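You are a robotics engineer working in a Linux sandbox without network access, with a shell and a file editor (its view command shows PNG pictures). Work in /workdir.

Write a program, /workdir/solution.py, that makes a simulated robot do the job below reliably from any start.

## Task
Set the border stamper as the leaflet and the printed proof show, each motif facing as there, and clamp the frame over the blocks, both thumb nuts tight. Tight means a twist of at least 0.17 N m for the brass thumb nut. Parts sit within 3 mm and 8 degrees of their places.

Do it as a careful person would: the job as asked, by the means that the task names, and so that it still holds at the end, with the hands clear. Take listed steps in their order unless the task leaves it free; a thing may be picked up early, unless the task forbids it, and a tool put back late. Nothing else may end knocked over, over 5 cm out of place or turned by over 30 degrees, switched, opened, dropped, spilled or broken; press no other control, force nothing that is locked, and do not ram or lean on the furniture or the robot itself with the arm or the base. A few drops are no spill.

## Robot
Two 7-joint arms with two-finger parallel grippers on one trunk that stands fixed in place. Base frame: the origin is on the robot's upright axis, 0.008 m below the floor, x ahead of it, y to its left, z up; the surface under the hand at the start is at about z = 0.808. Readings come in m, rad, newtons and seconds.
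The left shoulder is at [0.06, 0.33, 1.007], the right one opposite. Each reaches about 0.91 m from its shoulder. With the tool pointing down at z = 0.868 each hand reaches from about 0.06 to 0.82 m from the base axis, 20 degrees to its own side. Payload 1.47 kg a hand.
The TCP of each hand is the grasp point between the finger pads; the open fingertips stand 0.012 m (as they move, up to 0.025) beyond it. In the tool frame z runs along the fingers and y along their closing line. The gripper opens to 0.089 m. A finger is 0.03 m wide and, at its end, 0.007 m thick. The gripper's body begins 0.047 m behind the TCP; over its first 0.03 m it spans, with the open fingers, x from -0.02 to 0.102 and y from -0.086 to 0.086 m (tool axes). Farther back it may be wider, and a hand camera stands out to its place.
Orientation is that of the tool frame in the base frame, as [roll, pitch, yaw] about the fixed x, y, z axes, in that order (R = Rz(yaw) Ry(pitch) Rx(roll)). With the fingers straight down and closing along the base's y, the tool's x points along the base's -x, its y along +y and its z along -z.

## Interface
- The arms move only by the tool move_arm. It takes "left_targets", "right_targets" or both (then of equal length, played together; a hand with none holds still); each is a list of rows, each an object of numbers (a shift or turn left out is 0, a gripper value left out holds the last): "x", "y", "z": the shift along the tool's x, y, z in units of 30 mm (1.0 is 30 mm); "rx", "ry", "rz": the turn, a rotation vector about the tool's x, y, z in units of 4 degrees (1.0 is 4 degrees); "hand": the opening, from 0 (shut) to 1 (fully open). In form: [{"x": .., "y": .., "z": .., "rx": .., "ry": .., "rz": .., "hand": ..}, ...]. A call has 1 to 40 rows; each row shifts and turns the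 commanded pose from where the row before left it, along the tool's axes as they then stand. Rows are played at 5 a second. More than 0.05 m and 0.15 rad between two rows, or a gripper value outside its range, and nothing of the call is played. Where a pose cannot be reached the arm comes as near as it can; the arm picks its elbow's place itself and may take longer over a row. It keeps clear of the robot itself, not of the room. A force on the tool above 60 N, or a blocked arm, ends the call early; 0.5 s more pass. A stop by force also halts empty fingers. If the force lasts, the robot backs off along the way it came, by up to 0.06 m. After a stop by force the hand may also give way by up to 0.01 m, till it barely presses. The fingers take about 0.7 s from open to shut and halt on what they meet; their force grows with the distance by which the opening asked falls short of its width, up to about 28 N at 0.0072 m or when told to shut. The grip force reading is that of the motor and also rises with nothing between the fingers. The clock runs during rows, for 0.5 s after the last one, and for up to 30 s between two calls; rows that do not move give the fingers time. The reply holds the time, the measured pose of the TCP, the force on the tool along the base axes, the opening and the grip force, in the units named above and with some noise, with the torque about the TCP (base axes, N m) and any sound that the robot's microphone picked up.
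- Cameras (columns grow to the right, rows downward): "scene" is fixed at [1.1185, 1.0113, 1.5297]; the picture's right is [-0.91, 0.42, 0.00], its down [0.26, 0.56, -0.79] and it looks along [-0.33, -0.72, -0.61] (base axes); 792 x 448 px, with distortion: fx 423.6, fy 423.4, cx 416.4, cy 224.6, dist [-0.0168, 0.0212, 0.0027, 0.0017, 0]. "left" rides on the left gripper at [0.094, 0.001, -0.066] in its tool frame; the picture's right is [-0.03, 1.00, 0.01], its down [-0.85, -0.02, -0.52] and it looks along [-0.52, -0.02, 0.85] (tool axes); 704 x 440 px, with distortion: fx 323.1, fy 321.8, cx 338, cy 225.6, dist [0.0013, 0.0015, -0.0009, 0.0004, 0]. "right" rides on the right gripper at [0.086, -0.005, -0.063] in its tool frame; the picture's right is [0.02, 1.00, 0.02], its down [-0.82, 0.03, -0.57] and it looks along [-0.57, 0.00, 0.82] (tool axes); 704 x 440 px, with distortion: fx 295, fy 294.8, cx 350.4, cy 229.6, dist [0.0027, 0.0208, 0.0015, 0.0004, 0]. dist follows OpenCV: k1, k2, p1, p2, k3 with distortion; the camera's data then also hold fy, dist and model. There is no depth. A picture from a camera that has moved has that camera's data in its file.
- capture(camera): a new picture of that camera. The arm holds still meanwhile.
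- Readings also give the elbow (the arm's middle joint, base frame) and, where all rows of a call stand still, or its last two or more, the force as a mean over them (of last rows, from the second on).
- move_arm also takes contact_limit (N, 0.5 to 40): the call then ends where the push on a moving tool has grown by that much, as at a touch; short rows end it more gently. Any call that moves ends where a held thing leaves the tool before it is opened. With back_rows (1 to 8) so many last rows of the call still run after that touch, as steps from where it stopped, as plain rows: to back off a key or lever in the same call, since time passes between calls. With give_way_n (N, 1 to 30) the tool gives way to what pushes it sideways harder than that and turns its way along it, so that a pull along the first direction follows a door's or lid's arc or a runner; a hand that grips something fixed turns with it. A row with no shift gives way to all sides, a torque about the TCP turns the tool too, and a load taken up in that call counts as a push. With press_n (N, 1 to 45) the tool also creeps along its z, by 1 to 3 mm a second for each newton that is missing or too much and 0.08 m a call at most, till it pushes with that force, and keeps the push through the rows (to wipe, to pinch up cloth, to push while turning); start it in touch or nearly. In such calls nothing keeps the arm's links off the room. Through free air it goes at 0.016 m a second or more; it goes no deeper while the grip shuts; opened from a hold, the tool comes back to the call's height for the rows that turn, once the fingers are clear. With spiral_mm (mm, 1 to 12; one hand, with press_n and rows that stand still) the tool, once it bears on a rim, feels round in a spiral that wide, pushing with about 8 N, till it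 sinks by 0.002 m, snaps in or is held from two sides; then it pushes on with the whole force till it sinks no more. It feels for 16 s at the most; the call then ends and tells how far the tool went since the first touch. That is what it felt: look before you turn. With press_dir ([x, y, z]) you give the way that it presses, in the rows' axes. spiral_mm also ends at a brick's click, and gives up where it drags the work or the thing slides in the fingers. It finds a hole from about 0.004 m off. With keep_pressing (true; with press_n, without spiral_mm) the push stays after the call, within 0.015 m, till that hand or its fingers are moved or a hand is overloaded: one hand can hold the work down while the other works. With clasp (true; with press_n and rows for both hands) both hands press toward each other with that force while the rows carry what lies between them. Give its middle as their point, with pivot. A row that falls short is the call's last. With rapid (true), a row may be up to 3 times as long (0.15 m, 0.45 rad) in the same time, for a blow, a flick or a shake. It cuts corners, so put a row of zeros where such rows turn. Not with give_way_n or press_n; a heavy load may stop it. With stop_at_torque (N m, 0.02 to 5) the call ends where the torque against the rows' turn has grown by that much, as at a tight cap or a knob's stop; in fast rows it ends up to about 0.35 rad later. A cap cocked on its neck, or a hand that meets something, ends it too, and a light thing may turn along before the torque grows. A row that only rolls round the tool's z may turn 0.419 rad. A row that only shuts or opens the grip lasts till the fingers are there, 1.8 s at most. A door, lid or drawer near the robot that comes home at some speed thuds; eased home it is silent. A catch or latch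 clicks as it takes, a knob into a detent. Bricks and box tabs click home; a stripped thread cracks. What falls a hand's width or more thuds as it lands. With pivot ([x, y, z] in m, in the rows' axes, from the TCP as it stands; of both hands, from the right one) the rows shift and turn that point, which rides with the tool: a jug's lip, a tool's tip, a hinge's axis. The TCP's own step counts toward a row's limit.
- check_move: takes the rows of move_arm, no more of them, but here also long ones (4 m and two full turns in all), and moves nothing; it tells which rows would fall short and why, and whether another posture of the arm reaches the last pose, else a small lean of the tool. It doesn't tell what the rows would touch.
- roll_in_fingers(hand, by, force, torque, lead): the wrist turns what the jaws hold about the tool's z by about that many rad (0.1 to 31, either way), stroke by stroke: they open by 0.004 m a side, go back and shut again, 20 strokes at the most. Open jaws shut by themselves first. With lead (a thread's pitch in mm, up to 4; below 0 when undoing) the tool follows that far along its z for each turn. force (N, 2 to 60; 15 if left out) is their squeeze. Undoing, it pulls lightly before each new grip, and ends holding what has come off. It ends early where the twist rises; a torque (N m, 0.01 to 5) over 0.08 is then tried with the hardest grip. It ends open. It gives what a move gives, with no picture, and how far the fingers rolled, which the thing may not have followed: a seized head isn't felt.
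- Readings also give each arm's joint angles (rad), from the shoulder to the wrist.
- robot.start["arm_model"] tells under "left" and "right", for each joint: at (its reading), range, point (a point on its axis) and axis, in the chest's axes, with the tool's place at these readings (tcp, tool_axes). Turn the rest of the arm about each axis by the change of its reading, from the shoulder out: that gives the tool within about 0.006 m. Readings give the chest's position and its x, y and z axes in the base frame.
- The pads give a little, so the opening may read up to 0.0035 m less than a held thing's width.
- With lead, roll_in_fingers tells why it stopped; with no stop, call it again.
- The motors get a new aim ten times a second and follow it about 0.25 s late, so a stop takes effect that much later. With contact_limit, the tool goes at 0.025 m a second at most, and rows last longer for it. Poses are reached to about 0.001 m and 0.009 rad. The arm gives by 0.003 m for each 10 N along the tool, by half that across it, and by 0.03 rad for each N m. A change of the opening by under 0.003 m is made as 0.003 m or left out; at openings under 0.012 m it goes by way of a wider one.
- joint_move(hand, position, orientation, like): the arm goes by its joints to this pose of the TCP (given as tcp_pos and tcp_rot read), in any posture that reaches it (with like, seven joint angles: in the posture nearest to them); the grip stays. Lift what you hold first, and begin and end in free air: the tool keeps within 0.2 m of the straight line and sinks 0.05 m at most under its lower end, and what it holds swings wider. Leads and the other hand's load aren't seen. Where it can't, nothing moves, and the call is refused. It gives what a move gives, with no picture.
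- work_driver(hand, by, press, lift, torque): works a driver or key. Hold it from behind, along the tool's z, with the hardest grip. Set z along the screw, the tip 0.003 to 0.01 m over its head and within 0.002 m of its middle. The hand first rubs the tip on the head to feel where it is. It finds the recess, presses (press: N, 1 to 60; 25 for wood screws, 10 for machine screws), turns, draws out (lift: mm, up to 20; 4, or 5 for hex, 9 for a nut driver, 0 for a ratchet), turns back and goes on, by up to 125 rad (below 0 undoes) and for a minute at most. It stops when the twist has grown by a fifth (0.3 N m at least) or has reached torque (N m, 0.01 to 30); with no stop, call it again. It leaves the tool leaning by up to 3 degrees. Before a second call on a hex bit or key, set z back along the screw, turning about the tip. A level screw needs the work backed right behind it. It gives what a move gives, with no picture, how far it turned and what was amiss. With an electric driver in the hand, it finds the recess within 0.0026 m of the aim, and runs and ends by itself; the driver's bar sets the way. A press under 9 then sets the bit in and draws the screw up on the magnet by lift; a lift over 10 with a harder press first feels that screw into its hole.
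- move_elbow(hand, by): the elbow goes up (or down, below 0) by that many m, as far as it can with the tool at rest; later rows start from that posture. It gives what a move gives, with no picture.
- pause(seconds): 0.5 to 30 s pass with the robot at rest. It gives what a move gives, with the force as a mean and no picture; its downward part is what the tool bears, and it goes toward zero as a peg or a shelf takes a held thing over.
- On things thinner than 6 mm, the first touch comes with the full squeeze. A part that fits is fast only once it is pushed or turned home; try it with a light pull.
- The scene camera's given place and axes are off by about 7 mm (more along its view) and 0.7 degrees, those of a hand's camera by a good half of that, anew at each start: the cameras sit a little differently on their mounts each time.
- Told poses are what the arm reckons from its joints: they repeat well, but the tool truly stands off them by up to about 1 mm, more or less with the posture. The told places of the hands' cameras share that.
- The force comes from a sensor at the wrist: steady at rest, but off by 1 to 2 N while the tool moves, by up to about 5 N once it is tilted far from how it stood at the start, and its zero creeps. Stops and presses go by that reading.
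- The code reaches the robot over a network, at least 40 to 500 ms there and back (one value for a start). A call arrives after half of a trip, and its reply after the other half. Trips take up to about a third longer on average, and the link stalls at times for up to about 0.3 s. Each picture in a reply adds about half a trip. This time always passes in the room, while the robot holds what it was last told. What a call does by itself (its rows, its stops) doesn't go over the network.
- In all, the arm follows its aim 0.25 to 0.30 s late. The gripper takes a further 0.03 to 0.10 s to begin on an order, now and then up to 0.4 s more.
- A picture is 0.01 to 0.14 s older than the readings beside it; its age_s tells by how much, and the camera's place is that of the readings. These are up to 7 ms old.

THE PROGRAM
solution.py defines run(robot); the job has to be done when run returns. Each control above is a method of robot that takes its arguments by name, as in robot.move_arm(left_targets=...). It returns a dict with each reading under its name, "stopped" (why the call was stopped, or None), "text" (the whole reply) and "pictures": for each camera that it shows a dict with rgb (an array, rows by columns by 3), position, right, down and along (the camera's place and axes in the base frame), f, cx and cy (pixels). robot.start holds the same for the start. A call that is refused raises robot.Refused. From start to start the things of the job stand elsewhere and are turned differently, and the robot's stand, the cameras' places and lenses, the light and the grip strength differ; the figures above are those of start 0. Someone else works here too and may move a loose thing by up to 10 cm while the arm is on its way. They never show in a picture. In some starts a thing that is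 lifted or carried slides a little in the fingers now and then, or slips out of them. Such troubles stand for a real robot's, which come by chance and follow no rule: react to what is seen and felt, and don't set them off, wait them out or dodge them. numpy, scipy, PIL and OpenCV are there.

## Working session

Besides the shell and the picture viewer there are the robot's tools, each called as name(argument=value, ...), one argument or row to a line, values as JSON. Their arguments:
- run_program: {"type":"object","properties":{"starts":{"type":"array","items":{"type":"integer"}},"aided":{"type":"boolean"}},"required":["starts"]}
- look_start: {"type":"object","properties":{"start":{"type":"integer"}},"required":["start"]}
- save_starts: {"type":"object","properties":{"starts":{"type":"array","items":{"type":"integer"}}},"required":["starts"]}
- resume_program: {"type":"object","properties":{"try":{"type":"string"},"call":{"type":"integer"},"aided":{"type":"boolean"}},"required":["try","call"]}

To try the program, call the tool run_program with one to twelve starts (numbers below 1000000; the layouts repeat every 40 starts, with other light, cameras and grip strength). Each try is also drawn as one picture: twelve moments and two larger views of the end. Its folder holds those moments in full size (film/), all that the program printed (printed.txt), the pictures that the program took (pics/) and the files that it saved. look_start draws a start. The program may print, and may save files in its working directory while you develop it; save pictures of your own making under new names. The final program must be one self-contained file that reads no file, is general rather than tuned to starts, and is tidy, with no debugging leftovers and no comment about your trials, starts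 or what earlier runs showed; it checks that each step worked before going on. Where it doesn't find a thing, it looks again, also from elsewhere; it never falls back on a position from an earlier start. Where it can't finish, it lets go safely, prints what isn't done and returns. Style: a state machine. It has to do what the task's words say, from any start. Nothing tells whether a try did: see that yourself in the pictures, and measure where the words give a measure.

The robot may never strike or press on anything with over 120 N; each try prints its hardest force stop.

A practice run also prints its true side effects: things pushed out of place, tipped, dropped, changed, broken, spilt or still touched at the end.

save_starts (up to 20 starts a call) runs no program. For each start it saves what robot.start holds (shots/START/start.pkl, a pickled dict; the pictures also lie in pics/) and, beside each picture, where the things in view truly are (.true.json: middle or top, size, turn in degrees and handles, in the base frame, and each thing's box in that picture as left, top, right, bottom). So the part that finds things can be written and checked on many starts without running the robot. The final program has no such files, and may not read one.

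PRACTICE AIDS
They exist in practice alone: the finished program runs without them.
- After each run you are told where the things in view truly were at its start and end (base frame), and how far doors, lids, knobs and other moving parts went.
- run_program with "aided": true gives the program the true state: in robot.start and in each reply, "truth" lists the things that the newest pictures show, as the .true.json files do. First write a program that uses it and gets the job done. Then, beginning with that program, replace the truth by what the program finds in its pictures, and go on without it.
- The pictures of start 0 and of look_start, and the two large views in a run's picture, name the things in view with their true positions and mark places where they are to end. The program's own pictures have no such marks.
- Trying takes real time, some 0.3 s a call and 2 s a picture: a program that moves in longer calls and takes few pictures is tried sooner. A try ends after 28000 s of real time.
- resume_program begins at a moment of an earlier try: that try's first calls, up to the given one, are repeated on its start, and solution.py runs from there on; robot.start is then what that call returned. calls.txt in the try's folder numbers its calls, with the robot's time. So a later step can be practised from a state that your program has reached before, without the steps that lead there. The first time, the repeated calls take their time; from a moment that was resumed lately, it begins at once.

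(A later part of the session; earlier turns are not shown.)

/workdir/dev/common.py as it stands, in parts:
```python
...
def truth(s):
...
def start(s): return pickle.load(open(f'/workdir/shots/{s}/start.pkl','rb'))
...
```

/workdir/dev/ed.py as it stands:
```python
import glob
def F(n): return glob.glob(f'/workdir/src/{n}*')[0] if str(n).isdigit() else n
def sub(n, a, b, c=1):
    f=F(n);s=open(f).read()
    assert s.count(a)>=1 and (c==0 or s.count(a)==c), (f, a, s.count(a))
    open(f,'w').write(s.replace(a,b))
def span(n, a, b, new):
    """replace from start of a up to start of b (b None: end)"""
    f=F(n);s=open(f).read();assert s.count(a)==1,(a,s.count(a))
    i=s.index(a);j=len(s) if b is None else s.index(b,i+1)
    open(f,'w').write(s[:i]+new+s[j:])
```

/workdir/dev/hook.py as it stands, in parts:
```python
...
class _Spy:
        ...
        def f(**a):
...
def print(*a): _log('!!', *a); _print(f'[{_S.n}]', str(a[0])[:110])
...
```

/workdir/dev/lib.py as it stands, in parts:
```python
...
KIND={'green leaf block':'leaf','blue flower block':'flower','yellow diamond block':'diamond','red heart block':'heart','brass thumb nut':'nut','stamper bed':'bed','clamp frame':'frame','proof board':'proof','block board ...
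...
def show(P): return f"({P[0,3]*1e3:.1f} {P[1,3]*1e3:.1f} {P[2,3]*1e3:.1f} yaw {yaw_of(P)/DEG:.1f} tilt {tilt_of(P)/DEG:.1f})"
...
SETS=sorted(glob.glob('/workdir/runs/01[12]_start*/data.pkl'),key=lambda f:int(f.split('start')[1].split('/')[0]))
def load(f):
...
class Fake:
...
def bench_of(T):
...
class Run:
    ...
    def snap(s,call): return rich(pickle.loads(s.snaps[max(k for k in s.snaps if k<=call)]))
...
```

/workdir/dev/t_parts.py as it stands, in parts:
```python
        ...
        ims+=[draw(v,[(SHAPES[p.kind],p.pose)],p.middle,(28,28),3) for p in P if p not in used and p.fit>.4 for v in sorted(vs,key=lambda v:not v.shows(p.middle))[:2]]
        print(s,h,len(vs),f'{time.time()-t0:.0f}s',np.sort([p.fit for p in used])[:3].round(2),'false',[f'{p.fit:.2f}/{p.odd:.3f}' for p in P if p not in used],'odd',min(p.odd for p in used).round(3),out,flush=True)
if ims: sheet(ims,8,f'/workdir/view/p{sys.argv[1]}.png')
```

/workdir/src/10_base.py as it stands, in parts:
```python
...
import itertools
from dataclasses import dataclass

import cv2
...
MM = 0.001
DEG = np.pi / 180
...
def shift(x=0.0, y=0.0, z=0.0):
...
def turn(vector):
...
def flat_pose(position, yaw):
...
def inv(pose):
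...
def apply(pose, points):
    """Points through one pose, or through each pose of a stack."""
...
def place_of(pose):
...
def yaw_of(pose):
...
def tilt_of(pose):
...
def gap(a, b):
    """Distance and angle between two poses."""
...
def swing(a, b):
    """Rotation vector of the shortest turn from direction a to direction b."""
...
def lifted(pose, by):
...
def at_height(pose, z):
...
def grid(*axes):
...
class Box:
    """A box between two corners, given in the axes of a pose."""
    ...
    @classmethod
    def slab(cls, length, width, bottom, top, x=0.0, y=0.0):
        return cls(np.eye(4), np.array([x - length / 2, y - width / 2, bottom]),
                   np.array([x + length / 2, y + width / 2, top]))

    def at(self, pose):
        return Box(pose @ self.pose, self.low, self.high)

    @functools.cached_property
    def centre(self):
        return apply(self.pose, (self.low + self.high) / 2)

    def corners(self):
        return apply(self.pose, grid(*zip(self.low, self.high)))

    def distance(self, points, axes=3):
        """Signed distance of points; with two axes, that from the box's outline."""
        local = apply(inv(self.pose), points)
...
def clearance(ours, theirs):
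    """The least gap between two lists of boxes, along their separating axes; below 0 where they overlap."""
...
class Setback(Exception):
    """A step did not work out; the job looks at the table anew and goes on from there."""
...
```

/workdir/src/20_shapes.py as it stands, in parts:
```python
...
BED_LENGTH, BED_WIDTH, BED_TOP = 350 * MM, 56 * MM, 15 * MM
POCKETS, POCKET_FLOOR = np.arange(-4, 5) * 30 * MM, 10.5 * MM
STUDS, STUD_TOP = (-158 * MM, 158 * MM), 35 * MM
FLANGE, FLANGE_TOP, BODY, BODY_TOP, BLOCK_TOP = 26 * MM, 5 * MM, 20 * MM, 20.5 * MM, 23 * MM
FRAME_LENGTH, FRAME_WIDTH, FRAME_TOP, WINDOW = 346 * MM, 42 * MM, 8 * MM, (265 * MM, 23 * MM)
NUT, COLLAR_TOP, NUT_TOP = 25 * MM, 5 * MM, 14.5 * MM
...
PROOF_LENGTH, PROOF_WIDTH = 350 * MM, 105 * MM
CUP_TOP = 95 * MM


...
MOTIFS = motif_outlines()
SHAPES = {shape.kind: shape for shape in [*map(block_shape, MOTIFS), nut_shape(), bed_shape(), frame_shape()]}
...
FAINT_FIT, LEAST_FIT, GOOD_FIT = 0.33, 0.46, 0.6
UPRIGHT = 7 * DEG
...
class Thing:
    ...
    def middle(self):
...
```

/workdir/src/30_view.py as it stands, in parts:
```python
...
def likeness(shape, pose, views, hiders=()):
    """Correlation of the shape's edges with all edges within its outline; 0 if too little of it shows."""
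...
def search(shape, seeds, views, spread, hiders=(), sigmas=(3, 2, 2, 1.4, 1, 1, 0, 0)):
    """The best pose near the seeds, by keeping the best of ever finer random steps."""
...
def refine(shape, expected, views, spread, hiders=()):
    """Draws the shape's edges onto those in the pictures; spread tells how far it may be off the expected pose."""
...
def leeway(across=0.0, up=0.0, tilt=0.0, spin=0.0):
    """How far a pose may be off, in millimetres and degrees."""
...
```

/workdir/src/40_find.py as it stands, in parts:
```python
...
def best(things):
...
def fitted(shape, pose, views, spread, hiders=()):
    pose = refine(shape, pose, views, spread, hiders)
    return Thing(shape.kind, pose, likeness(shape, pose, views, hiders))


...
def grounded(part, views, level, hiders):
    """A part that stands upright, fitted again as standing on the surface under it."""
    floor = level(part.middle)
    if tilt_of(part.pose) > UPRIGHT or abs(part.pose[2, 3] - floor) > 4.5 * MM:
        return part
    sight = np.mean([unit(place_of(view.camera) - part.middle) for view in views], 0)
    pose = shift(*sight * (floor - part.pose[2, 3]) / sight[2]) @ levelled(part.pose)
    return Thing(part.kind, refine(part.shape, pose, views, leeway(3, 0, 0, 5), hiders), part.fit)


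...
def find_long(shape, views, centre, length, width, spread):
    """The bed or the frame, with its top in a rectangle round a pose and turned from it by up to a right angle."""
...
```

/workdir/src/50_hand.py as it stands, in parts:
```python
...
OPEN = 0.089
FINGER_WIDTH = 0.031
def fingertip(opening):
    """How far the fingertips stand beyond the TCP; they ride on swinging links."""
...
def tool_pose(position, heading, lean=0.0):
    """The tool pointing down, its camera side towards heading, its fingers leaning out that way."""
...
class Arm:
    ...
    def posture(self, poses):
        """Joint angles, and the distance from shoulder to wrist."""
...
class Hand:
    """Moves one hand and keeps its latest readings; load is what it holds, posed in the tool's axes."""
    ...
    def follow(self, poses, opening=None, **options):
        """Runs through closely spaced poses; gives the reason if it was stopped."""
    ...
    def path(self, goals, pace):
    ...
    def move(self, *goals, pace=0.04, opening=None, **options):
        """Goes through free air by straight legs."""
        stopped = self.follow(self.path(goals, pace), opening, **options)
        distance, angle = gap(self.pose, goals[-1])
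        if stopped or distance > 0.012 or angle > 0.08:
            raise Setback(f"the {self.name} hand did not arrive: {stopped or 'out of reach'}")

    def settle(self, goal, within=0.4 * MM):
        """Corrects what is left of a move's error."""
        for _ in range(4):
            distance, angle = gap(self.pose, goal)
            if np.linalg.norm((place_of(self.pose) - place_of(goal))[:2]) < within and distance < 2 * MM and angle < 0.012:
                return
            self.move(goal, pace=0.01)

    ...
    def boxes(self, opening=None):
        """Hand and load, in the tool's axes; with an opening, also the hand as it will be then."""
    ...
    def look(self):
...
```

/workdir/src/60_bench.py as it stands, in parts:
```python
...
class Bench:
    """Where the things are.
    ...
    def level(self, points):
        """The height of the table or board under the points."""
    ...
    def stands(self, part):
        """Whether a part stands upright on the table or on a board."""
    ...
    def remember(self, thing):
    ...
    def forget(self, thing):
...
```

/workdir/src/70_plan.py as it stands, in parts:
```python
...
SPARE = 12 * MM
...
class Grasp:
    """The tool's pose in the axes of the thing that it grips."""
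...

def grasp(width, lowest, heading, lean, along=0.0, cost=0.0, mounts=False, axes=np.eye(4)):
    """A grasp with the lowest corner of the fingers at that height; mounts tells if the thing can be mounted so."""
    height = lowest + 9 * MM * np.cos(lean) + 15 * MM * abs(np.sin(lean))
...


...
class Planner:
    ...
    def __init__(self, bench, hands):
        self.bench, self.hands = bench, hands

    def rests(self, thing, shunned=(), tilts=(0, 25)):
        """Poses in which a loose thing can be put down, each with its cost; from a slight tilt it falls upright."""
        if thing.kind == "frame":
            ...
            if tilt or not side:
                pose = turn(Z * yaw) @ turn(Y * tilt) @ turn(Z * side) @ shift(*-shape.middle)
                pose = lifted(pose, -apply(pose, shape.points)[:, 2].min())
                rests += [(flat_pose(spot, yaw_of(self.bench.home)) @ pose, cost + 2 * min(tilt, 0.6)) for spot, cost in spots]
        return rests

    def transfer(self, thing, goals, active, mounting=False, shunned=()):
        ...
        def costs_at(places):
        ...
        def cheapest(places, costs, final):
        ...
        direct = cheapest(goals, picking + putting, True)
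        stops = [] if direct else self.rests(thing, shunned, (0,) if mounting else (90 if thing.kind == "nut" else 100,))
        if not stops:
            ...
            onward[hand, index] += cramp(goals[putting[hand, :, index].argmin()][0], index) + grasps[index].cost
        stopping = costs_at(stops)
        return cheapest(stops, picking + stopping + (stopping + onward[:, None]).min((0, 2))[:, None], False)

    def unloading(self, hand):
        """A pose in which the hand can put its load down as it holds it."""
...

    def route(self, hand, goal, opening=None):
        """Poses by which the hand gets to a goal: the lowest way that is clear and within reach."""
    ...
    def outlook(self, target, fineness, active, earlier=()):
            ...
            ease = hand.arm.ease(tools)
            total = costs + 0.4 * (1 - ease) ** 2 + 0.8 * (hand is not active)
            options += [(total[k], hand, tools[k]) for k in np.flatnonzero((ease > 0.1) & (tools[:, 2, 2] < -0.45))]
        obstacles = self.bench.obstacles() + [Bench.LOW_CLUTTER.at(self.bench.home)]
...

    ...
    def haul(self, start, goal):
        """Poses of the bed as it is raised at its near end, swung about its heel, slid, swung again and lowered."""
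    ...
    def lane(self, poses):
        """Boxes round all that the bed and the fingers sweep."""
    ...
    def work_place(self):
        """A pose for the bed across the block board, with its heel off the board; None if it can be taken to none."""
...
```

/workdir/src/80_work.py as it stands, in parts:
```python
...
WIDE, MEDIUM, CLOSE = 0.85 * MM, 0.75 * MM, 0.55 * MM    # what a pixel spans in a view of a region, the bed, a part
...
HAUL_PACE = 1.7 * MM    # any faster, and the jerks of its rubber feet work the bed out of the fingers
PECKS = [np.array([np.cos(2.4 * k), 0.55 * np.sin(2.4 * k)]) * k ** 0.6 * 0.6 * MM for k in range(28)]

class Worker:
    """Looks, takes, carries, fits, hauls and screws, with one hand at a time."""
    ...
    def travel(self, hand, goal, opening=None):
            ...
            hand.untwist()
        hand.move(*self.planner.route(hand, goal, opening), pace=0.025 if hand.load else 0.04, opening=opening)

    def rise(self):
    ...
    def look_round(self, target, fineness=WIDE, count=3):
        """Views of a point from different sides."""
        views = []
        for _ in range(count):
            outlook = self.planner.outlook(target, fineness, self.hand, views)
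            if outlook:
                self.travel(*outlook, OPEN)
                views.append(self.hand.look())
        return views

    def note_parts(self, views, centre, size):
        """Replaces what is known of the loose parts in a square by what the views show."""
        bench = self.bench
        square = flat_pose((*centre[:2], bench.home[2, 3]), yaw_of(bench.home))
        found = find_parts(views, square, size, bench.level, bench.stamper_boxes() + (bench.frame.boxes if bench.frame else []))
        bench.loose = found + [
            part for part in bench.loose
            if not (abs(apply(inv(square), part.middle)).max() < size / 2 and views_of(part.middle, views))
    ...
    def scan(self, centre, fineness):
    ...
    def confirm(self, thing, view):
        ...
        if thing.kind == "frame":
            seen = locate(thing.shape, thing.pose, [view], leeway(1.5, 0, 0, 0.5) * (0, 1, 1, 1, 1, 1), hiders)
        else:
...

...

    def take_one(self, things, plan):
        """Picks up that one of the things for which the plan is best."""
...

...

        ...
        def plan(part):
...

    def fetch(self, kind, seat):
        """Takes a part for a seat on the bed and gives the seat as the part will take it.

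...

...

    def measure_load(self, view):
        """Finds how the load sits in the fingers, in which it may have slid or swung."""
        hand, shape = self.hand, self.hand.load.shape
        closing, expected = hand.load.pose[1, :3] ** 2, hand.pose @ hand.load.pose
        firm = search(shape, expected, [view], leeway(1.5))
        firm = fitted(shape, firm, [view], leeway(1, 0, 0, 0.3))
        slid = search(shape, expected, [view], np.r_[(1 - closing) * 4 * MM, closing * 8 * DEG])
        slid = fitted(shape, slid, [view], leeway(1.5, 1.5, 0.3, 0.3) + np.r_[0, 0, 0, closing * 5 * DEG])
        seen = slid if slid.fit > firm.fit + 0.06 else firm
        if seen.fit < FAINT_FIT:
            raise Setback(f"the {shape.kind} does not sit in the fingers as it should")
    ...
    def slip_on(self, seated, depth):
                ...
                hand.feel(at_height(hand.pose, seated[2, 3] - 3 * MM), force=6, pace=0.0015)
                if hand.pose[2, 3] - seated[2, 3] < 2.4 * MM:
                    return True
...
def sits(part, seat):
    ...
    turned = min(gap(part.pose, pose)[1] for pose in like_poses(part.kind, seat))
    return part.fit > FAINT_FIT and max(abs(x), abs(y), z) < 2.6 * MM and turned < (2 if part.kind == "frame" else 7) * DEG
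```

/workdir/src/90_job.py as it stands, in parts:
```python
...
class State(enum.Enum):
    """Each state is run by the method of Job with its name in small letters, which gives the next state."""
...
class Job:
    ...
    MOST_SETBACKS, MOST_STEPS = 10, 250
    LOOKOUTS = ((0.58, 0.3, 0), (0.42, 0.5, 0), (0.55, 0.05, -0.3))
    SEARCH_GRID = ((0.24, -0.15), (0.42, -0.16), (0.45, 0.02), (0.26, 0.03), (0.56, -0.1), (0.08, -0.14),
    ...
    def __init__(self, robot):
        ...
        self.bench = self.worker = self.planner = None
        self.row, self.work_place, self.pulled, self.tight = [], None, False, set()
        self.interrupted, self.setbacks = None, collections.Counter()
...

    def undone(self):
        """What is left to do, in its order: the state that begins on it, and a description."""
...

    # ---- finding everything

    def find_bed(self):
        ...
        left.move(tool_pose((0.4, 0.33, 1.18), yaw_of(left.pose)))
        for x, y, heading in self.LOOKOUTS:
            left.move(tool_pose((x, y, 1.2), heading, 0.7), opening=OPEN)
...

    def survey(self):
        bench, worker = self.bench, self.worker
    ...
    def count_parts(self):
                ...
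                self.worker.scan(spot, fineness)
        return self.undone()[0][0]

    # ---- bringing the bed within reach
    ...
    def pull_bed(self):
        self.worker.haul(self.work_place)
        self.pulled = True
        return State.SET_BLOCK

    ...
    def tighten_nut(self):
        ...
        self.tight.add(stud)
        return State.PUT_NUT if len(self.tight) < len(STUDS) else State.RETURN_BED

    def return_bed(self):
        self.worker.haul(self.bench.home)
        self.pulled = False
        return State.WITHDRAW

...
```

View /workdir/view/a.png

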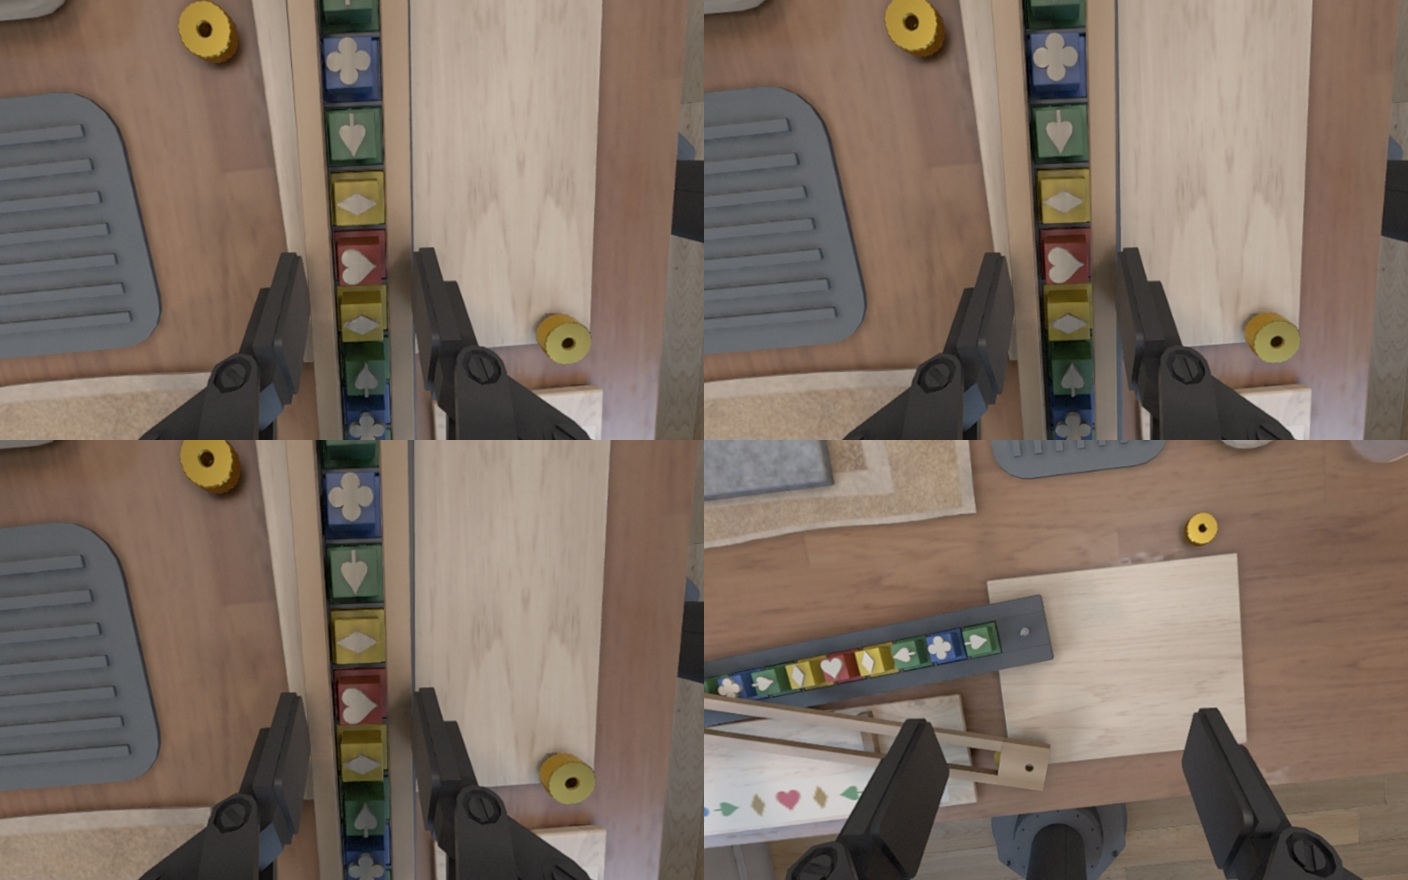

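```bash
cd /workdir && awk '($1>=300&&$1<=336)||($1>=352&&$1<=370)||($1>=410&&$1<=424)' runs/026_start1/joints.txt | cut -d' ' -f1-11 | awk '{k=sprintf("%.1f %.1f %.1f %.1f %.1f %.1f %.1f | %.2f %.2f %.2f",$2,$3,$4,$5,$6,$7,$8,$9,$10,$11); if(k!=p)print $1,k; p=k}'; cat dev/t_plan.py; cd dev; python -c "
from lib import *
print(start(0)['arm_model']['left']['range'])
b=Run('026_start2').snap(538)['bench'];print(show(inv(b.home)@b.bed.pose),b.bed.fit,show(b.bed.pose),show(b.frame.pose),b.frame.fit)"
```

```text
300 1.1 0.4 -0.3 1.7 0.2 1.0 -1.7 | 0.46 -0.08 0.88
302 1.1 0.5 -0.3 1.8 0.2 0.9 -1.7 | 0.45 -0.08 0.85
304 1.0 0.5 -0.3 1.8 0.2 0.9 -1.7 | 0.45 -0.08 0.84
306 1.0 0.4 -0.3 1.8 0.1 1.0 -1.6 | 0.46 -0.07 0.89
307 1.0 0.2 -0.3 2.1 0.1 0.9 -1.6 | 0.44 0.02 0.89
310 1.0 0.2 -0.3 2.1 0.1 0.8 -1.7 | 0.44 0.02 0.86
314 1.0 0.2 -0.3 2.1 0.1 0.8 -1.7 | 0.44 0.02 0.84
316 1.0 0.2 -0.3 2.1 0.1 0.9 -1.6 | 0.44 0.02 0.89
317 1.1 0.4 -0.2 1.7 0.1 1.0 -1.6 | 0.43 -0.10 0.88
320 1.1 0.5 -0.2 1.8 0.1 0.9 -1.6 | 0.43 -0.10 0.85
322 1.1 0.5 -0.2 1.8 0.1 0.9 -1.6 | 0.43 -0.10 0.84
324 1.0 0.4 -0.2 1.7 0.1 1.0 -1.5 | 0.43 -0.10 0.90
325 1.0 0.1 -0.4 2.2 0.3 0.7 -0.4 | 0.48 0.02 0.92
328 1.2 0.1 -0.4 2.3 -0.8 0.6 1.0 | 0.44 -0.02 0.90
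331 2.0 -0.7 -1.7 2.6 -0.2 0.0 -0.7 | 0.47 0.06 0.89
334 1.0 -0.4 -0.8 1.6 -0.2 1.7 0.2 | 0.45 0.33 1.18
335 0.0 -0.2 -0.0 1.7 0.0 1.7 0.0 | 0.45 0.33 1.18
336 0.0 0.1 -0.1 2.0 0.4 0.8 -1.1 | 0.61 0.32 0.94
352 0.8 0.4 -0.2 1.7 0.1 1.0 1.4 | 0.51 -0.02 0.87
355 0.8 0.5 -0.2 1.8 0.1 0.9 1.4 | 0.51 -0.02 0.84
358 0.8 0.4 -0.2 1.7 0.1 1.0 1.4 | 0.51 -0.02 0.89
359 0.6 0.1 0.0 2.2 0.3 0.7 -0.3 | 0.48 0.02 0.92
362 0.8 0.1 0.1 2.3 -0.9 0.6 1.1 | 0.43 -0.03 0.90
365 2.0 -0.5 -1.5 2.5 0.7 0.1 -1.4 | 0.47 0.06 0.89
368 0.7 -0.3 -0.5 1.7 -0.1 1.7 0.1 | 0.45 0.33 1.18
369 0.0 -0.2 -0.0 1.7 -0.0 1.7 0.0 | 0.45 0.33 1.18
370 0.6 0.2 0.3 2.0 -0.1 0.9 -1.6 | 0.37 -0.06 0.89
410 0.5 0.2 -0.0 2.1 -0.4 0.5 -0.0 | 0.57 0.11 0.88
413 -0.5 0.4 0.7 2.1 1.0 0.5 -1.8 | 0.59 0.15 0.85
416 -0.2 -0.6 1.3 2.6 0.7 0.7 0.2 | 0.27 -0.00 0.86
419 -0.2 -0.7 1.5 2.6 0.5 0.6 0.0 | 0.27 0.00 0.85
422 -0.5 -0.3 0.4 1.7 0.1 1.7 -0.1 | 0.45 0.33 1.18
423 0.0 -0.2 0.0 1.7 -0.0 1.7 0.0 | 0.45 0.33 1.18
424 0.6 -0.2 0.2 2.7 1.0 0.6 -0.8 | 0.29 0.03 0.86
from lib import *
ROW=[('leaf',2),('flower',0),('leaf',0),('diamond',0),('heart',0),('diamond',0),('leaf',2),('flower',0),('leaf',0)]
SYM={'leaf':1,'heart':1,'diamond':2,'flower':4,'nut':12}
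FULL={int(f.split('start')[1].split('/')[0]):f for f in SETS}
for s in range(int(sys.argv[1]),28,2):
    T=truth(s)
    if s in FULL:
        T=list({(t['name'],tuple(t['centre'])):t for t in T+[t for d in pickle.load(open(FULL[s],'rb'))[1] for t in d[5] if t['name'] in('proof board','filling cup')]}.values())
    try: b=bench_of(T)
    except KeyError as e: print(s,'no',e);continue
    r=Fake(start(s));H=[Hand(r,'left'),Hand(r,'right')];pl=Planner(b,H);t0=time.time()
    d=lambda t:t and f"{t.hand.name[0]}{180-tilt_of(t.grasp.pose)/DEG:.0f}{'' if t.final else 'via'}"
    b.frame.pose=pl.rests(b.frame)[0][0];t1=time.time()
    w=pl.work_place();t2=time.time()
    if w is None: print(s,'NO PLACE',t2-t1);continue
    P=pl.haul(b.bed.pose,w);c,h,g=pl.hauler(P);L=pl.lane(P);o=[]
    for p in b.loose: p.pose=at_height(p.pose,b.level(p.middle))
    for p in b.loose:
        if clearance(p.boxes,L)<0:
            t=pl.transfer(p,pl.rests(p,L),H[0],shunned=L);o.append(d(t))
            if t: p.pose=t.pose
    b.bed.pose=P[-1];m=[];a=h;t3=time.time()
    for i,(k,q) in enumerate(ROW+[('nut',0)]*2):
        seat=flat_pose((POCKETS[i],0,POCKET_FLOOR),q*np.pi/2) if i<9 else shift(STUDS[i-9],0,.03)
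        G=[(b.bed.pose@seat@turn(Z*2*np.pi*j/SYM[k]),0) for j in range(SYM[k])]
        for p in b.loose:
            if p.kind==k:
                last=p;t=pl.transfer(p,G,a,True)
                if t and t.final: break
        m.append(d(t));b.loose.remove(last);b.mounted[i]=Thing(k,seat)
        if t:a=t.hand
    print(s,show(inv(b.home)@w),f'{pl.discomfort(w):.1f} {c:.1f}',h.name,f'h{yaw_of(g.pose)/DEG:.0f} l{180-tilt_of(g.pose)/DEG:.0f}','clear',*o,'| set',*m,f'{t2-t1:.1f} {t3-t2:.1f} {time.time()-t3:.1f}s',flush=True)
[[-3.05433, 3.05433], [-2.02458, 2.05949], [-3.05433, 3.05433], [-0.05236, 3.15905], [-3.05433, 3.05433], [-1.65806, 3.10669], [-3.05433, 3.05433]]
(95.9 -36.3 4.8 yaw 11.2 tilt 1.9) 0.7042369501182978 (676.6 155.9 798.8 yaw -79.0 tilt 1.9) (617.8 155.7 824.6 yaw -99.3 tilt 8.0) 0.7583928225628154
```

```bash
cd /workdir/dev && cat > e.py <<'E'
from ed import *
# ---- grasps
span(70,'def grasp(width','@functools.cache\ndef viewpoints','''def grasp(width, lowest, heading, lean, short=0.0, cost=0.0, mounts=False, axes=np.eye(4)):
    """A grasp with the lowest corner of the fingers at that height; mounts tells if the thing can be mounted so.

    Leaning fingers may stay short of the thing's far side, so that they clear the table when it lies on that side.
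    """
    height = lowest + 9 * MM * np.cos(lean) + 15 * MM * abs(np.sin(lean))
    pose = turn(Z * heading) @ tool_pose((-short * np.sign(lean), 0, height), 0, lean) @ shift(z=9 * MM - fingertip(width))
    return Grasp(axes @ pose, width, cost + 0.3 * abs(lean) + 40 * short, mounts)


@functools.cache
def grasps_of(kind):
    if kind == "bed":
        return [grasp(BED_WIDTH, 2 * MM, *way, axes=shift(STUDS[1])) for way in grid((0, 180), np.arange(-10, 51, 10)) * DEG]
    if kind == "frame":
        return [grasp(FRAME_WIDTH, lowest, *way, cost=12 * abs(x) + 20 * lowest, mounts=lowest > 0, axes=shift(x))
                for lowest, x in grid((1.5, -3), np.arange(-90, 91, 15)) * MM for way in grid((0, 180), np.arange(0, 49, 12)) * DEG]
    ways = [(heading * DEG, lean * DEG, short * MM)
            for heading, lean, short in grid(np.arange(0, 360, 30 if kind == "nut" else 90), np.arange(-90, 91, 15), (0, 4.5, 9))
            if not short or abs(lean) > 20 and (kind != "nut" or short < 5 and heading % 180 == 0)]
    over = shift(z=NUT_TOP if kind == "nut" else 8 * MM) @ turn(X * np.pi)
    if kind == "nut":
        return ([grasp(NUT, 8 * MM, *way, mounts=True) for way in ways if not way[1]]
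                + [grasp(NUT, 1 * MM, *way, axes=axes) for way in ways for axes in (np.eye(4), over)])
    return ([grasp(BODY, FLANGE_TOP + 3.5 * MM, *way, mounts=abs(way[1]) < 50 * DEG and not way[2]) for way in ways]
            + [grasp(FLANGE, -2 * MM, *way, axes=over) for way in ways])


''')
sub(70,'''            total = costs + 0.4 * (1 - ease) ** 2 + 0.8 * (hand is not active)
''','''            folded = (0.3 - hand.arm.posture(tools)[0][:, 1]).clip(0, None)
            total = costs + 0.4 * (1 - ease) ** 2 + 1.5 * folded + 0.8 * (hand is not active)
''')
# ---- nuts
sub(40,'''    pose = refine(shape, pose, views, spread, hiders)
    return Thing(shape.kind, pose, likeness(shape, pose, views, hiders))
''','''    """The thing drawn onto the pictures; a nut on its side is allowed for its knurl, which its shape lacks."""
    pose = refine(shape, pose, views, spread, hiders)
    knurl = 0.2 * np.sin(tilt_of(pose)) * (shape.kind == "nut")
    return Thing(shape.kind, pose, likeness(shape, pose, views, hiders) * (1 + knurl))
''')
sub(40,'''    """A part that stands upright, fitted again as standing on the surface under it."""
    floor = level(part.middle)
    if tilt_of(part.pose) > UPRIGHT or abs(part.pose[2, 3] - floor) > 4.5 * MM:
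        return part
''','''    """A part that stands upright, fitted again as standing on the surface under it; a tilted nut, with its y level."""
    floor = level(part.middle)
    if tilt_of(part.pose) > UPRIGHT or abs(part.pose[2, 3] - floor) > 4.5 * MM:
        spin = np.arctan2(part.pose[2, 1], part.pose[2, 0]) * (part.kind == "nut")
        return Thing(part.kind, part.pose @ turn(Z * spin), part.fit)
''')
# ---- taking
span(80,'    def take_one(','    def fetch(','''    def take_one(self, things, plan, shunned=()):
        """Picks up that one of the things for which the plan is best; failing that, one to set upright or out of the way."""
        def effort(thing):
            transfer = way(thing)
            return transfer.cost + 2 * (not transfer.final) + 3 * (thing.fit < GOOD_FIT) if transfer else np.inf

        def making_way(part):
            transfer = self.planner.aside(part, self.hand, [*shunned, *(box for thing in things for box in thing.boxes)])
            return transfer and replace(transfer, final=False)

        bench = self.bench
        fallen = [part for part in bench.loose if part in things and not bench.stands(part)]
        beside = [part for part in bench.loose
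                  if any(part is not thing and clearance(part.boxes, thing.boxes) < 40 * MM for thing in things)]
        for choice, way in ((things, plan), (fallen, making_way), (beside, making_way)):
            efforts = list(map(effort, choice))
            if np.isfinite(efforts).any():
                thing = self.seen_closely(choice[np.argmin(efforts)])
                return self.take(thing, lambda: way(thing))
        raise Setback(f"there is no way to take the {things[0].kind}")

    def seen_closely(self, thing):
        """The thing itself, or what near views show in its place if it is a doubtful or fallen part."""
        if thing.kind == "frame" or thing.fit > GOOD_FIT and self.bench.stands(thing):
            return thing
        self.scan(thing.middle, CLOSE)
        for part in self.bench.loose:
            if part.kind == thing.kind and np.linalg.norm(part.middle - thing.middle) < 22 * MM:
                return part
        raise Setback(f"the {thing.kind} is not where it was")

    def put_aside(self, parts, shunned):
        """Moves one of the parts to a free spot outside the shunned boxes."""
        self.put_down(self.take_one(parts, lambda part: self.planner.aside(part, self.hand, shunned), shunned).pose)

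''')
sub(10,'import dataclass\n','import dataclass, replace\n')
sub(70,'''    def unloading(self''','''    def aside(self, part, active, shunned):
        """The best way to stand a part on a free spot outside the shunned boxes."""
        return self.transfer(part, self.rests(part, shunned), active, shunned=shunned)

    def unloading(self''')
# ---- frame
span(80,'    def measure_load(','        seen = slid if','''    def measure_load(self, view):
        """Finds how the load sits in the fingers, in which it may have slid or swung."""
        hand, shape = self.hand, self.hand.load.shape
        closing, expected = hand.load.pose[1, :3] ** 2, hand.pose @ hand.load.pose
        told = ENDS_UNSEEN if shape.kind == "frame" else 1
        firm = search(shape, expected, [view], told * leeway(1.5))
        firm = fitted(shape, firm, [view], told * leeway(1, 0, 0, 0.3))
        slid = search(shape, expected, [view], told * np.r_[(1 - closing) * 4 * MM, closing * 8 * DEG])
        slid = fitted(shape, slid, [view], told * (leeway(1.5, 1.5, 0.3, 0.3) + np.r_[0, 0, 0, closing * 5 * DEG]))
''')
sub(80,'* (0, 1, 1, 1, 1, 1), hiders','* ENDS_UNSEEN, hiders')
sub(80,'PECKS = [','ENDS_UNSEEN = np.array([0, 1, 1, 1, 1, 1])    # from near, nothing tells where the frame is along its length\nPECKS = [')
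sub(80,'seated[2, 3] < 2.4 * MM:','seated[2, 3] < 0.3 * depth + MM:')
sub(80,'turned < (2 if part.kind == "frame" else 7) * DEG','turned < 7 * DEG')
sub(80,'''        hand.move(*self.planner.route(hand, goal, opening), pace=0.025 if hand.load else 0.04, opening=opening)
''','''        stops = self.planner.route(hand, goal, opening)
        if hand.load and hand.load.kind == "frame":
            hand.move(*stops, pace=0.005, contact_limit=6)
        else:
            hand.move(*stops, pace=0.025 if hand.load else 0.04, opening=opening)
''')
span(50,'''        stopped = self.follow(self.path(goals, pace), opening, **options)''','    def settle','''        stopped = self.follow(self.path(goals, pace), opening, **options)
        if not stopped and 0.012 < gap(self.pose, goals[-1])[0] < 0.04:
            stopped = self.follow(self.path(goals[-1:], 0.005), contact_limit=5)
        distance, angle = gap(self.pose, goals[-1])
        if stopped or distance > 0.012 or angle > 0.08:
            raise Setback(f"the {self.name} hand did not arrive: {stopped or 'out of reach'}")

''')
# ---- job
span(90,'''        for x, y, heading in self.LOOKOUTS:''','    def survey','''        views = []
        for x, y, heading in self.LOOKOUTS:
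            left.move(tool_pose((x, y, 1.2), heading, 0.7), opening=OPEN)
            views.append(left.look())
        bed = best(find_long(SHAPES["bed"], views[k:] + views[:k], shift(x + 0.07, y, TABLE_HEIGHT + BED_TOP),
                             0.8, 1.0, leeway(5, 8, 0, 1)) for k, (x, y, _) in enumerate(self.LOOKOUTS))
        if bed.fit < GOOD_FIT:
            raise Setback("the bed is not in sight")
        bed.pose = bed.pose @ turn(Z * np.pi * (place_of(bed.pose) @ bed.pose[:3, 1] < 0))
        self.bench = Bench(bed)
        self.worker = Worker(self.hands, self.bench)
        self.planner = self.worker.planner
        return State.SURVEY

''')
sub(90,'LOOKOUTS = ((0.58, 0.3, 0), (0.42, 0.5, 0), (0.55, 0.05, -0.3))','LOOKOUTS = ((0.42, 0.5, 0), (0.58, 0.3, 0), (0.55, 0.1, -0.3))')
sub(20,'CUP_TOP = 95 * MM','CUP_TOP = 95 * MM\nTABLE_HEIGHT = 0.8    # roughly; the bed tells the true one')
sub(90,'self.row, self.work_place, self.pulled, self.tight = [], None, False, set()','self.row, self.work_place, self.tight = [], None, set()')
span(90,'    def undone(self):','    # ---- finding everything','''    def bed_is_at(self, pose):
        return pose is not None and np.less(gap(self.bench.bed.pose, pose), (25 * MM, 8 * DEG)).all()

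    def undone(self):
        """What is left to do, in its order: the state that begins on it, and a description."""
        mounted = self.bench.mounted if self.bench else {}
        empty = sum(pocket not in mounted for pocket in range(len(POCKETS)))
        steps = [(not self.row, State.READ_PROOF, "the proof is not read"),
                 (empty, State.SET_BLOCK, f"{empty} blocks are not set"),
                 ("frame" not in mounted, State.CHECK_BLOCKS, "the frame is not on"),
                 (len(self.tight) < 2, State.PUT_NUT, f"{2 - len(self.tight)} of the nuts are not tight"),
                 (self.bench and not self.bed_is_at(self.bench.home), State.RETURN_BED, "the stamper is not back in its place")]
        return [(state, what) for left, state, what in steps if left]

    def onward(self):
        """The state that takes up what is left to do."""
        if self.row and len(self.tight) < 2 and not self.bed_is_at(self.work_place):
            return State.CLEAR_LANE
        return next((state for state, _ in self.undone()), State.WITHDRAW)

''')
sub(90,'        return self.undone()[0][0]\n','        return self.onward()\n')
sub(90,'''        self.pulled = True
        return State.SET_BLOCK''','''        return self.onward()''')
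sub(90,'''        self.pulled = False
''','')
sub(90,'        return State.PUT_NUT if len(self.tight) < len(STUDS) else State.RETURN_BED','        return self.onward()')
E
python e.py && cat > t_lie.py <<'E'
from lib import *
rng=np.random.default_rng(int(sys.argv[1]))
FULL={int(f.split('start')[1].split('/')[0]):f for f in SETS}
class Sim(Worker):
    def seen_closely(s,t): return t
    def take(s,thing,plan):
        t=plan();s.hand=t.hand;s.bench.forget(thing);s.held=thing.kind
        s.out.append(f"{thing.kind[0]}{tilt_of(thing.pose)/DEG:.0f}>{tilt_of(t.pose)/DEG:.0f}{t.hand.name[0]}");return t
    def put_down(s,pose):
        th=Thing(s.held,pose)
        if tilt_of(pose)<40*DEG: th.pose=flat_pose((*th.middle[:2],s.bench.level(th.middle)),yaw_of(turn(swing(pose[:3,2],Z))@pose))
        elif th.kind=='nut': th.pose=pose@turn(Z*np.arctan2(pose[2,1],pose[2,0]))
        s.bench.remember(th)
for s in range(int(sys.argv[1]),28,2):
    T=truth(s)
    if s in FULL:
        T=list({(t['name'],tuple(t['centre'])):t for t in T+[t for d in pickle.load(open(FULL[s],'rb'))[1] for t in d[5] if t['name'] in('proof board','filling cup')]}.values())
    try: b=bench_of(T)
    except KeyError as e: continue
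    r=Fake(start(s));H=[Hand(r,'left'),Hand(r,'right')];w=Sim(H,b);pl=w.planner;w.out=[];t0=time.time()
    b.frame.pose=pl.rests(b.frame)[0][0]
    for p in b.loose:
        p.pose=at_height(p.pose,b.level(p.middle))
        if rng.random()<(.8 if p.kind=='nut' else .3):
            tilt=rng.choice([42,90,90,180] if p.kind=='nut' else [101,101,180])*DEG
            q=flat_pose(p.middle,rng.uniform(0,6.3))@turn(Y*tilt)@turn(Z*(p.kind!='nut')*rng.integers(4)*np.pi/2)@shift(*-p.shape.middle)
            P=apply(q,p.shape.points);p.pose=lifted(q,(b.level(P)-P[:,2]).max())
    W=pl.work_place();P=pl.haul(b.bed.pose,W);L=pl.lane(P)
    try:
        for k in range(25):
            parts=[p for p in b.loose if clearance(p.boxes,L)<0]
            if not parts: break
            w.put_aside(parts,L)
        else: raise Setback('loop')
        b.bed.pose=P[-1];w.out.append('|')
        for i,(k,q) in enumerate([('leaf',2),('flower',0),('leaf',0),('diamond',0),('heart',0),('diamond',0),('leaf',2),('flower',0),('leaf',0)]+[('nut',0)]*2):
            seat=flat_pose((POCKETS[i],0,POCKET_FLOOR),q*np.pi/2) if i<9 else shift(STUDS[i-9],0,.03)
            if not any(p.kind==k for p in b.loose): continue
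            for n in range(8):
                if w.fetch(k,seat) is not None: w.out[-1]='.';break
            else: raise Setback('loop')
            b.mounted[i]=Thing(k,seat)
    except Setback as e: w.out.append(f'FAIL {e}');pickle.dump((s,[(p.kind,p.pose) for p in b.loose]),open(f'/tmp/fail{s}.pkl','wb'))
    print(s,*w.out,f'{time.time()-t0:.0f}s',flush=True)
E
cat both.sh; timeout 570 bash both.sh t_lie.py
```

```text
export OMP_NUM_THREADS=1 OPENBLAS_NUM_THREADS=1; timeout 560 python $1 0 > o0 2>&1 & timeout 560 python $1 1 > o1 2>&1; wait; cat o0 o1
0 f0>0l l0>0l l0>0l l0>0l f101>25r | . . . . . . . . . n90>25l . FAIL there is no way to take the nut 14s
2 f0>0l l0>0r d0>0r l0>0r l101>25r | . . . . . . . f101>100r f100>25r . . FAIL there is no way to take the nut 13s
6 l0>0l l0>0l f0>0l l0>0l d0>0r d0>0r | . . . . . . . . . . n90>25r . 13s
8 l0>0l n0>0l h180>100l | . . . . h100>100l h100>25l . d180>100l d100>25l . l180>100l l100>25l . FAIL there is no way to take the flower 18s
10 d0>0l f0>0l l0>0l d0>0l n90>25r | . . . . . . . . . . n90>25l . 12s
12 l0>0l h0>0l n0>0l d101>100l | . . . d101>100l d100>25l . . d100>100l d100>25l . . f101>100l f100>25l . l180>100l l100>25l . . n90>90l n90>25l . 19s
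14 d0>0l l0>0l f180>100r FAIL there is no way to take the nut 10s
16 d0>0l l0>0l f0>0l l0>0r h0>0r l101>25r | . . . . . d101>100r d100>25l . . . . n42>0l . FAIL there is no way to take the nut 12s
18 f0>0l d0>0l l0>0r f0>0r n42>25r d101>100r h180>100r | . . . . h100>100r h100>25l . d100>25l . l101>25r . . l101>100r l100>25r . . . 23s
20 d0>0l l0>0l d0>0l f0>0l n90>25l | . . . . . . . . l101>100r l100>25l . . n0>0l . 12s
22 d0>0l l0>0l l101>25l h180>100l f180>100l | . . . . h100>100l h100>100l h100>100l h100>100l h100>100l h100>100l h100>100l h100>100l FAIL loop 26s
24 d0>0l h0>0l l0>0l n0>0l l101>25l d101>25r f0>0r f0>0r FAIL there is no way to take the leaf 18s
26 l0>0l h0>0l f0>0r n0>0r l101>100r | . . . . . . l0>0r . . l100>25r . . n90>25r . 14s
1 l0>0l l0>0l f0>0r l180>100r f180>100l | . . . . . . . f100>100l f100>25r . l100>100r l100>25r . . n90>25l . 19s
3 h0>0l f0>0l d0>0r f0>0r l0>0r l180>100l | . . l101>25r . . . . l100>25l . . l101>100r l100>100r l100>25r . FAIL there is no way to take the nut 18s
5 f0>0l n0>0l h0>0l n42>25l d101>100l l101>100l | . . . . . d100>25l . l101>25l . . l100>25l . . . 19s
7 l0>0l d0>0l l0>0l l0>0l d0>0l h101>25l f101>25r f0>0r f0>0r f0>0r f0>0r f0>0r f0>0r f0>0r f0>0r f0>0r f0>0r f0>0r f0>0r f0>0r f0>0r f0>0r f0>0r f0>0r f0>0r FAIL loop 39s
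11 l0>0l l0>0l f0>0l l0>0l d180>100l | . . . d100>25l . . d180>100l d100>25l . . . . n90>25l . n90>25l . 16s
13 l0>0l d0>0l l0>0r | . . . . . . . . . n42>0r . FAIL there is no way to take the nut 7s
15 l0>0l d0>0r n42>25r f101>25r | . . . . . . . . l180>100l l100>25l . . . 12s
17 f0>0l l0>0l l0>0l d0>0l f0>0l d0>0l FAIL there is no way to take the nut 12s
19 l0>0l l0>0r f0>0l n90>25r | . . . . h180>100l h100>25r . . l101>100l l100>100l l100>100l l100>100l l100>25l . f101>25r . FAIL there is no way to take the leaf 19s
21 l0>0l l0>0l f0>0l n90>25l f101>100l | . . . . . . . f100>100l f100>25l . l101>25r . . n90>25r . 15s
23 d0>0l l0>0r h0>0r f0>0r l101>25r | . . . . . . . . l101>25l . . n90>25r . 12s
27 l0>0l d0>0l l0>0r l101>25r d180>100r f180>100l | . . . . . d100>100r d100>25l . . f100>100l f100>25l . . . n90>25r . 19s
```

```bash
cd /workdir/dev && cat > t.py <<'E'
from lib import *
for s in range(28):
    T=truth(s);x=[(KIND[t['name']],t['tilt']) for t in T if t['name'] in KIND and t['tilt']>2]
    print(s,sum(KIND.get(t['name']) in list(MOTIFS)+['nut'] for t in T),x,end=' | ')
print()
for f in glob.glob('/tmp/fail*.pkl'):
    s,L=pickle.load(open(f,'rb'));print(s,[(k,round(tilt_of(p)/DEG),p[:2,3].round(2).tolist()) for k,p in L if tilt_of(p)>.1 or len(L)<4])
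E
timeout 100 python t.py
```

```text
0 11 [('frame', 3)] | 1 11 [('flower', 30), ('nut', 90)] | 2 11 [('frame', 3)] | 3 11 [('leaf', 28)] | 4 11 [] | 5 11 [('leaf', 22), ('diamond', 22), ('frame', 3)] | 6 11 [('leaf', 22)] | 7 11 [] | 8 11 [('frame', 3), ('nut', 47)] | 9 11 [('leaf', 26)] | 10 11 [('frame', 3)] | 11 11 [('leaf', 101)] | 12 11 [('nut', 49)] | 13 11 [('diamond', 23), ('leaf', 20)] | 14 11 [] | 15 11 [('diamond', 19), ('nut', 34)] | 16 11 [('leaf', 28)] | 17 11 [] | 18 11 [('flower', 22)] | 19 11 [('heart', 30), ('frame', 3)] | 20 11 [('leaf', 16), ('frame', 3)] | 21 11 [('frame', 3)] | 22 11 [('leaf', 27), ('diamond', 20)] | 23 11 [('frame', 3)] | 24 11 [('frame', 5)] | 25 11 [('diamond', 28), ('nut', 51)] | 26 11 [('leaf', 20), ('leaf', 15), ('frame', 3)] | 27 11 [] | 
16 [('nut', 180, [0.29, -0.06])]
17 [('nut', 42, [0.36, -0.19]), ('nut', 180, [0.33, -0.05])]
3 [('nut', 180, [0.49, -0.04]), ('nut', 180, [0.55, -0.07])]
22 [('leaf', 101, [0.42, 0.09]), ('diamond', 101, [0.44, 0.01]), ('nut', 90, [0.45, -0.07]), ('nut', 180, [0.46, 0.24]), ('flower', 100, [0.49, 0.29]), ('heart', 100, [0.47, 0.08])]
7 [('flower', 180, [0.53, -0.16]), ('nut', 180, [0.36, -0.17])]
19 [('leaf', 180, [0.6, -0.24]), ('nut', 90, [0.41, -0.25]), ('nut', 0, [0.44, 0.13])]
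14 [('leaf', 180, [0.33, -0.04]), ('diamond', 101, [0.53, 0.13]), ('nut', 180, [0.4, -0.11]), ('flower', 100, [0.32, -0.12])]
8 [('leaf', 180, [0.34, -0.15]), ('flower', 180, [0.48, -0.24]), ('nut', 90, [0.36, 0.02])]
13 [('nut', 180, [0.49, 0.06])]
24 [('leaf', 101, [0.49, -0.23]), ('flower', 180, [0.47, 0.05]), ('nut', 180, [0.43, -0.04])]
0 [('nut', 180, [0.36, -0.04])]
2 [('nut', 90, [0.79, -0.15]), ('nut', 180, [0.6, 0.01])]
```

```bash
cd /workdir/dev && cat > e.py <<'E'
from ed import *
sub(80,'''            transfer = self.planner.aside(part, self.hand, [*shunned, *(box for thing in things for box in thing.boxes)])
''','''            transfer = self.planner.aside(part, self.hand, [*shunned, *elbow_room])
''')
sub(80,'''        fallen = [part for part in bench.loose if part in things and not bench.stands(part)]
        beside = [part for part in bench.loose
                  if any(part is not thing and clearance(part.boxes, thing.boxes) < 40 * MM for thing in things)]
''','''        elbow_room = [Box(box.pose, box.low - 30 * MM, box.high + 30 * MM) for thing in things for box in thing.boxes]
        fallen = [part for part in bench.loose if part in things and not bench.stands(part)]
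        beside = [part for part in bench.loose if part not in things and clearance(part.boxes, elbow_room) < 0]
''')
sub(70,'''        stopping = costs_at(stops)
        return cheapest(stops, picking + stopping + (stopping + onward[:, None]).min((0, 2))[:, None], False)
''','''        poses = np.array([pose for pose, _ in stops])
        tips = poses[:, None] @ np.array([one.pose @ shift(z=fingertip(one.width + SPARE)) for one in grasps])
        digging = tips[..., 2, 3] - abs(tips[..., 2, 0]) * FINGER_WIDTH / 2 < self.bench.level(place_of(poses))[:, None]
        stopping = np.where(digging, np.inf, costs_at(stops) + self.chance.uniform(0, 0.2, (len(stops), 1)))
        return cheapest(stops, picking + stopping + (stopping + onward[:, None]).min((0, 2))[:, None], False)
''')
sub(70,'''        self.bench, self.hands = bench, hands

    def rests''','''        self.bench, self.hands = bench, hands
        self.chance = np.random.default_rng(0)    # keeps a stop that led nowhere from being chosen for ever

    def rests''')
sub(70,'''                pose = lifted(pose, -apply(pose, shape.points)[:, 2].min())
''','''                pose = lifted(pose, 6 * MM * (tilt > 102 * DEG) - apply(pose, shape.points)[:, 2].min())
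''')
sub(70,"cost + 2 * min(tilt, 0.6))","cost + 2 * tilt)")
sub(70,'''"""Poses in which a loose thing can be put down, each with its cost; from a slight tilt it falls upright."""''',
'''"""Poses in which a loose thing can be let go, each with its cost; it settles upright or on its side."""''')
sub(70,'(90 if thing.kind == "nut" else 100,))','(90, 105) if thing.kind == "nut" else (100, 120))')
sub(70,'''                + [grasp(NUT, 1 * MM, *way, axes=axes) for way in ways for axes in (np.eye(4), over)])''',
'''                + [grasp(NUT, 1 * MM, *way) for way in ways]
                + [grasp(NUT, 0, *way, axes=over) for way in ways if not way[2] and not 35 * DEG < abs(way[1]) < 70 * DEG])''')
E
python e.py && cat > t.py <<'E'
from lib import *
for g in grasps_of('nut'):
    if abs(g.pose[1,1]+1)<.01 and g.pose[0,2]>=-1e-6:
        q=apply(inv(g.pose),[(0,0,.005),(0,0,.0145)]);print(round(180-tilt_of(g.pose)/DEG),((fingertip(NUT)-q[:,2])*1e3).round(1),(q[:,0]*1e3).round(1),round(g.cost,2))
E
python t.py; timeout 570 bash both.sh t_lie.py | grep FAIL
```

```text
0 [-3.   6.5] [0. 0.] 0.0
0 [ 4.  13.5] [0. 0.] 0.0
15 [0.7 9.9] [-2.2  0.2] 0.08
30 [-0.8  7.4] [-5.6 -0.9] 0.16
30 [-3.   5.2] [-1.7  3. ] 0.34
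45 [-0.2  6.5] [-9.2 -2.5] 0.24
45 [-3.4  3.4] [-6.   0.7] 0.42
60 [2.3 7. ] [-11.7  -3.5] 0.31
60 [-1.6  3.1] [-9.4 -1.2] 0.49
75 [5.7 8.1] [-12.4  -3.2] 0.39
75 [1.3 3.8] [-11.2  -2. ] 0.57
90 [9. 9.] [-11.   -1.5] 0.47
90 [4.5 4.5] [-11.   -1.5] 0.65
90 [9. 9.] [ 5.5 15. ] 0.47
105 [7.1 4.6] [ 7.1 16.2] 0.39
150 [ 4.  -4.2] [2.9 7.6] 0.16
165 [ 6.  -3.1] [0.8 3.3] 0.08
180 [9.5 0. ] [-0. -0.] 0.0
0 f0>0l l0>0l l0>0l l0>0l f101>25r | . . . . . . . . . n90>25l . FAIL there is no way to take the nut 13s
2 f0>0l l0>0r d0>0r l0>0r l101>25r | . . . . . . . f101>100r f100>25l . . FAIL there is no way to take the nut 13s
8 l0>0l n0>0l h180>100l | . . . . h100>100l h100>25l . d180>100l d100>25l . l180>100l l100>25l . FAIL there is no way to take the flower 20s
14 d0>0l l0>0l f180>100r FAIL there is no way to take the nut 10s
16 d0>0l l0>0l f0>0l l0>0r h0>0r l101>25r | . . . . . d101>100r d100>25l . . . . n42>0l . FAIL there is no way to take the nut 13s
22 d0>0l l0>0l l101>25l h180>100l f180>100l | . . . . h100>100l h100>100l h100>25l . d101>25l . . f100>25l . l101>25l . n90>25l . FAIL there is no way to take the nut 21s
24 d0>0l h0>0l l0>0l n0>0l l101>25l d101>25r f0>0l l101>100l FAIL there is no way to take the nut 19s
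7 l0>0l d0>0l l0>0l l0>0l d0>0l h101>25l FAIL there is no way to take the flower 16s
13 l0>0l d0>0l l0>0r | . . . . . . . . . n42>0r . FAIL there is no way to take the nut 10s
17 f0>0l l0>0l l0>0l d0>0l f0>0l d0>0l FAIL there is no way to take the nut 12s
19 l0>0l l0>0r f0>0l n90>25r | . . . . h180>100l h100>25r . . l101>100r l100>25r . f101>25r . FAIL there is no way to take the leaf 13s
```

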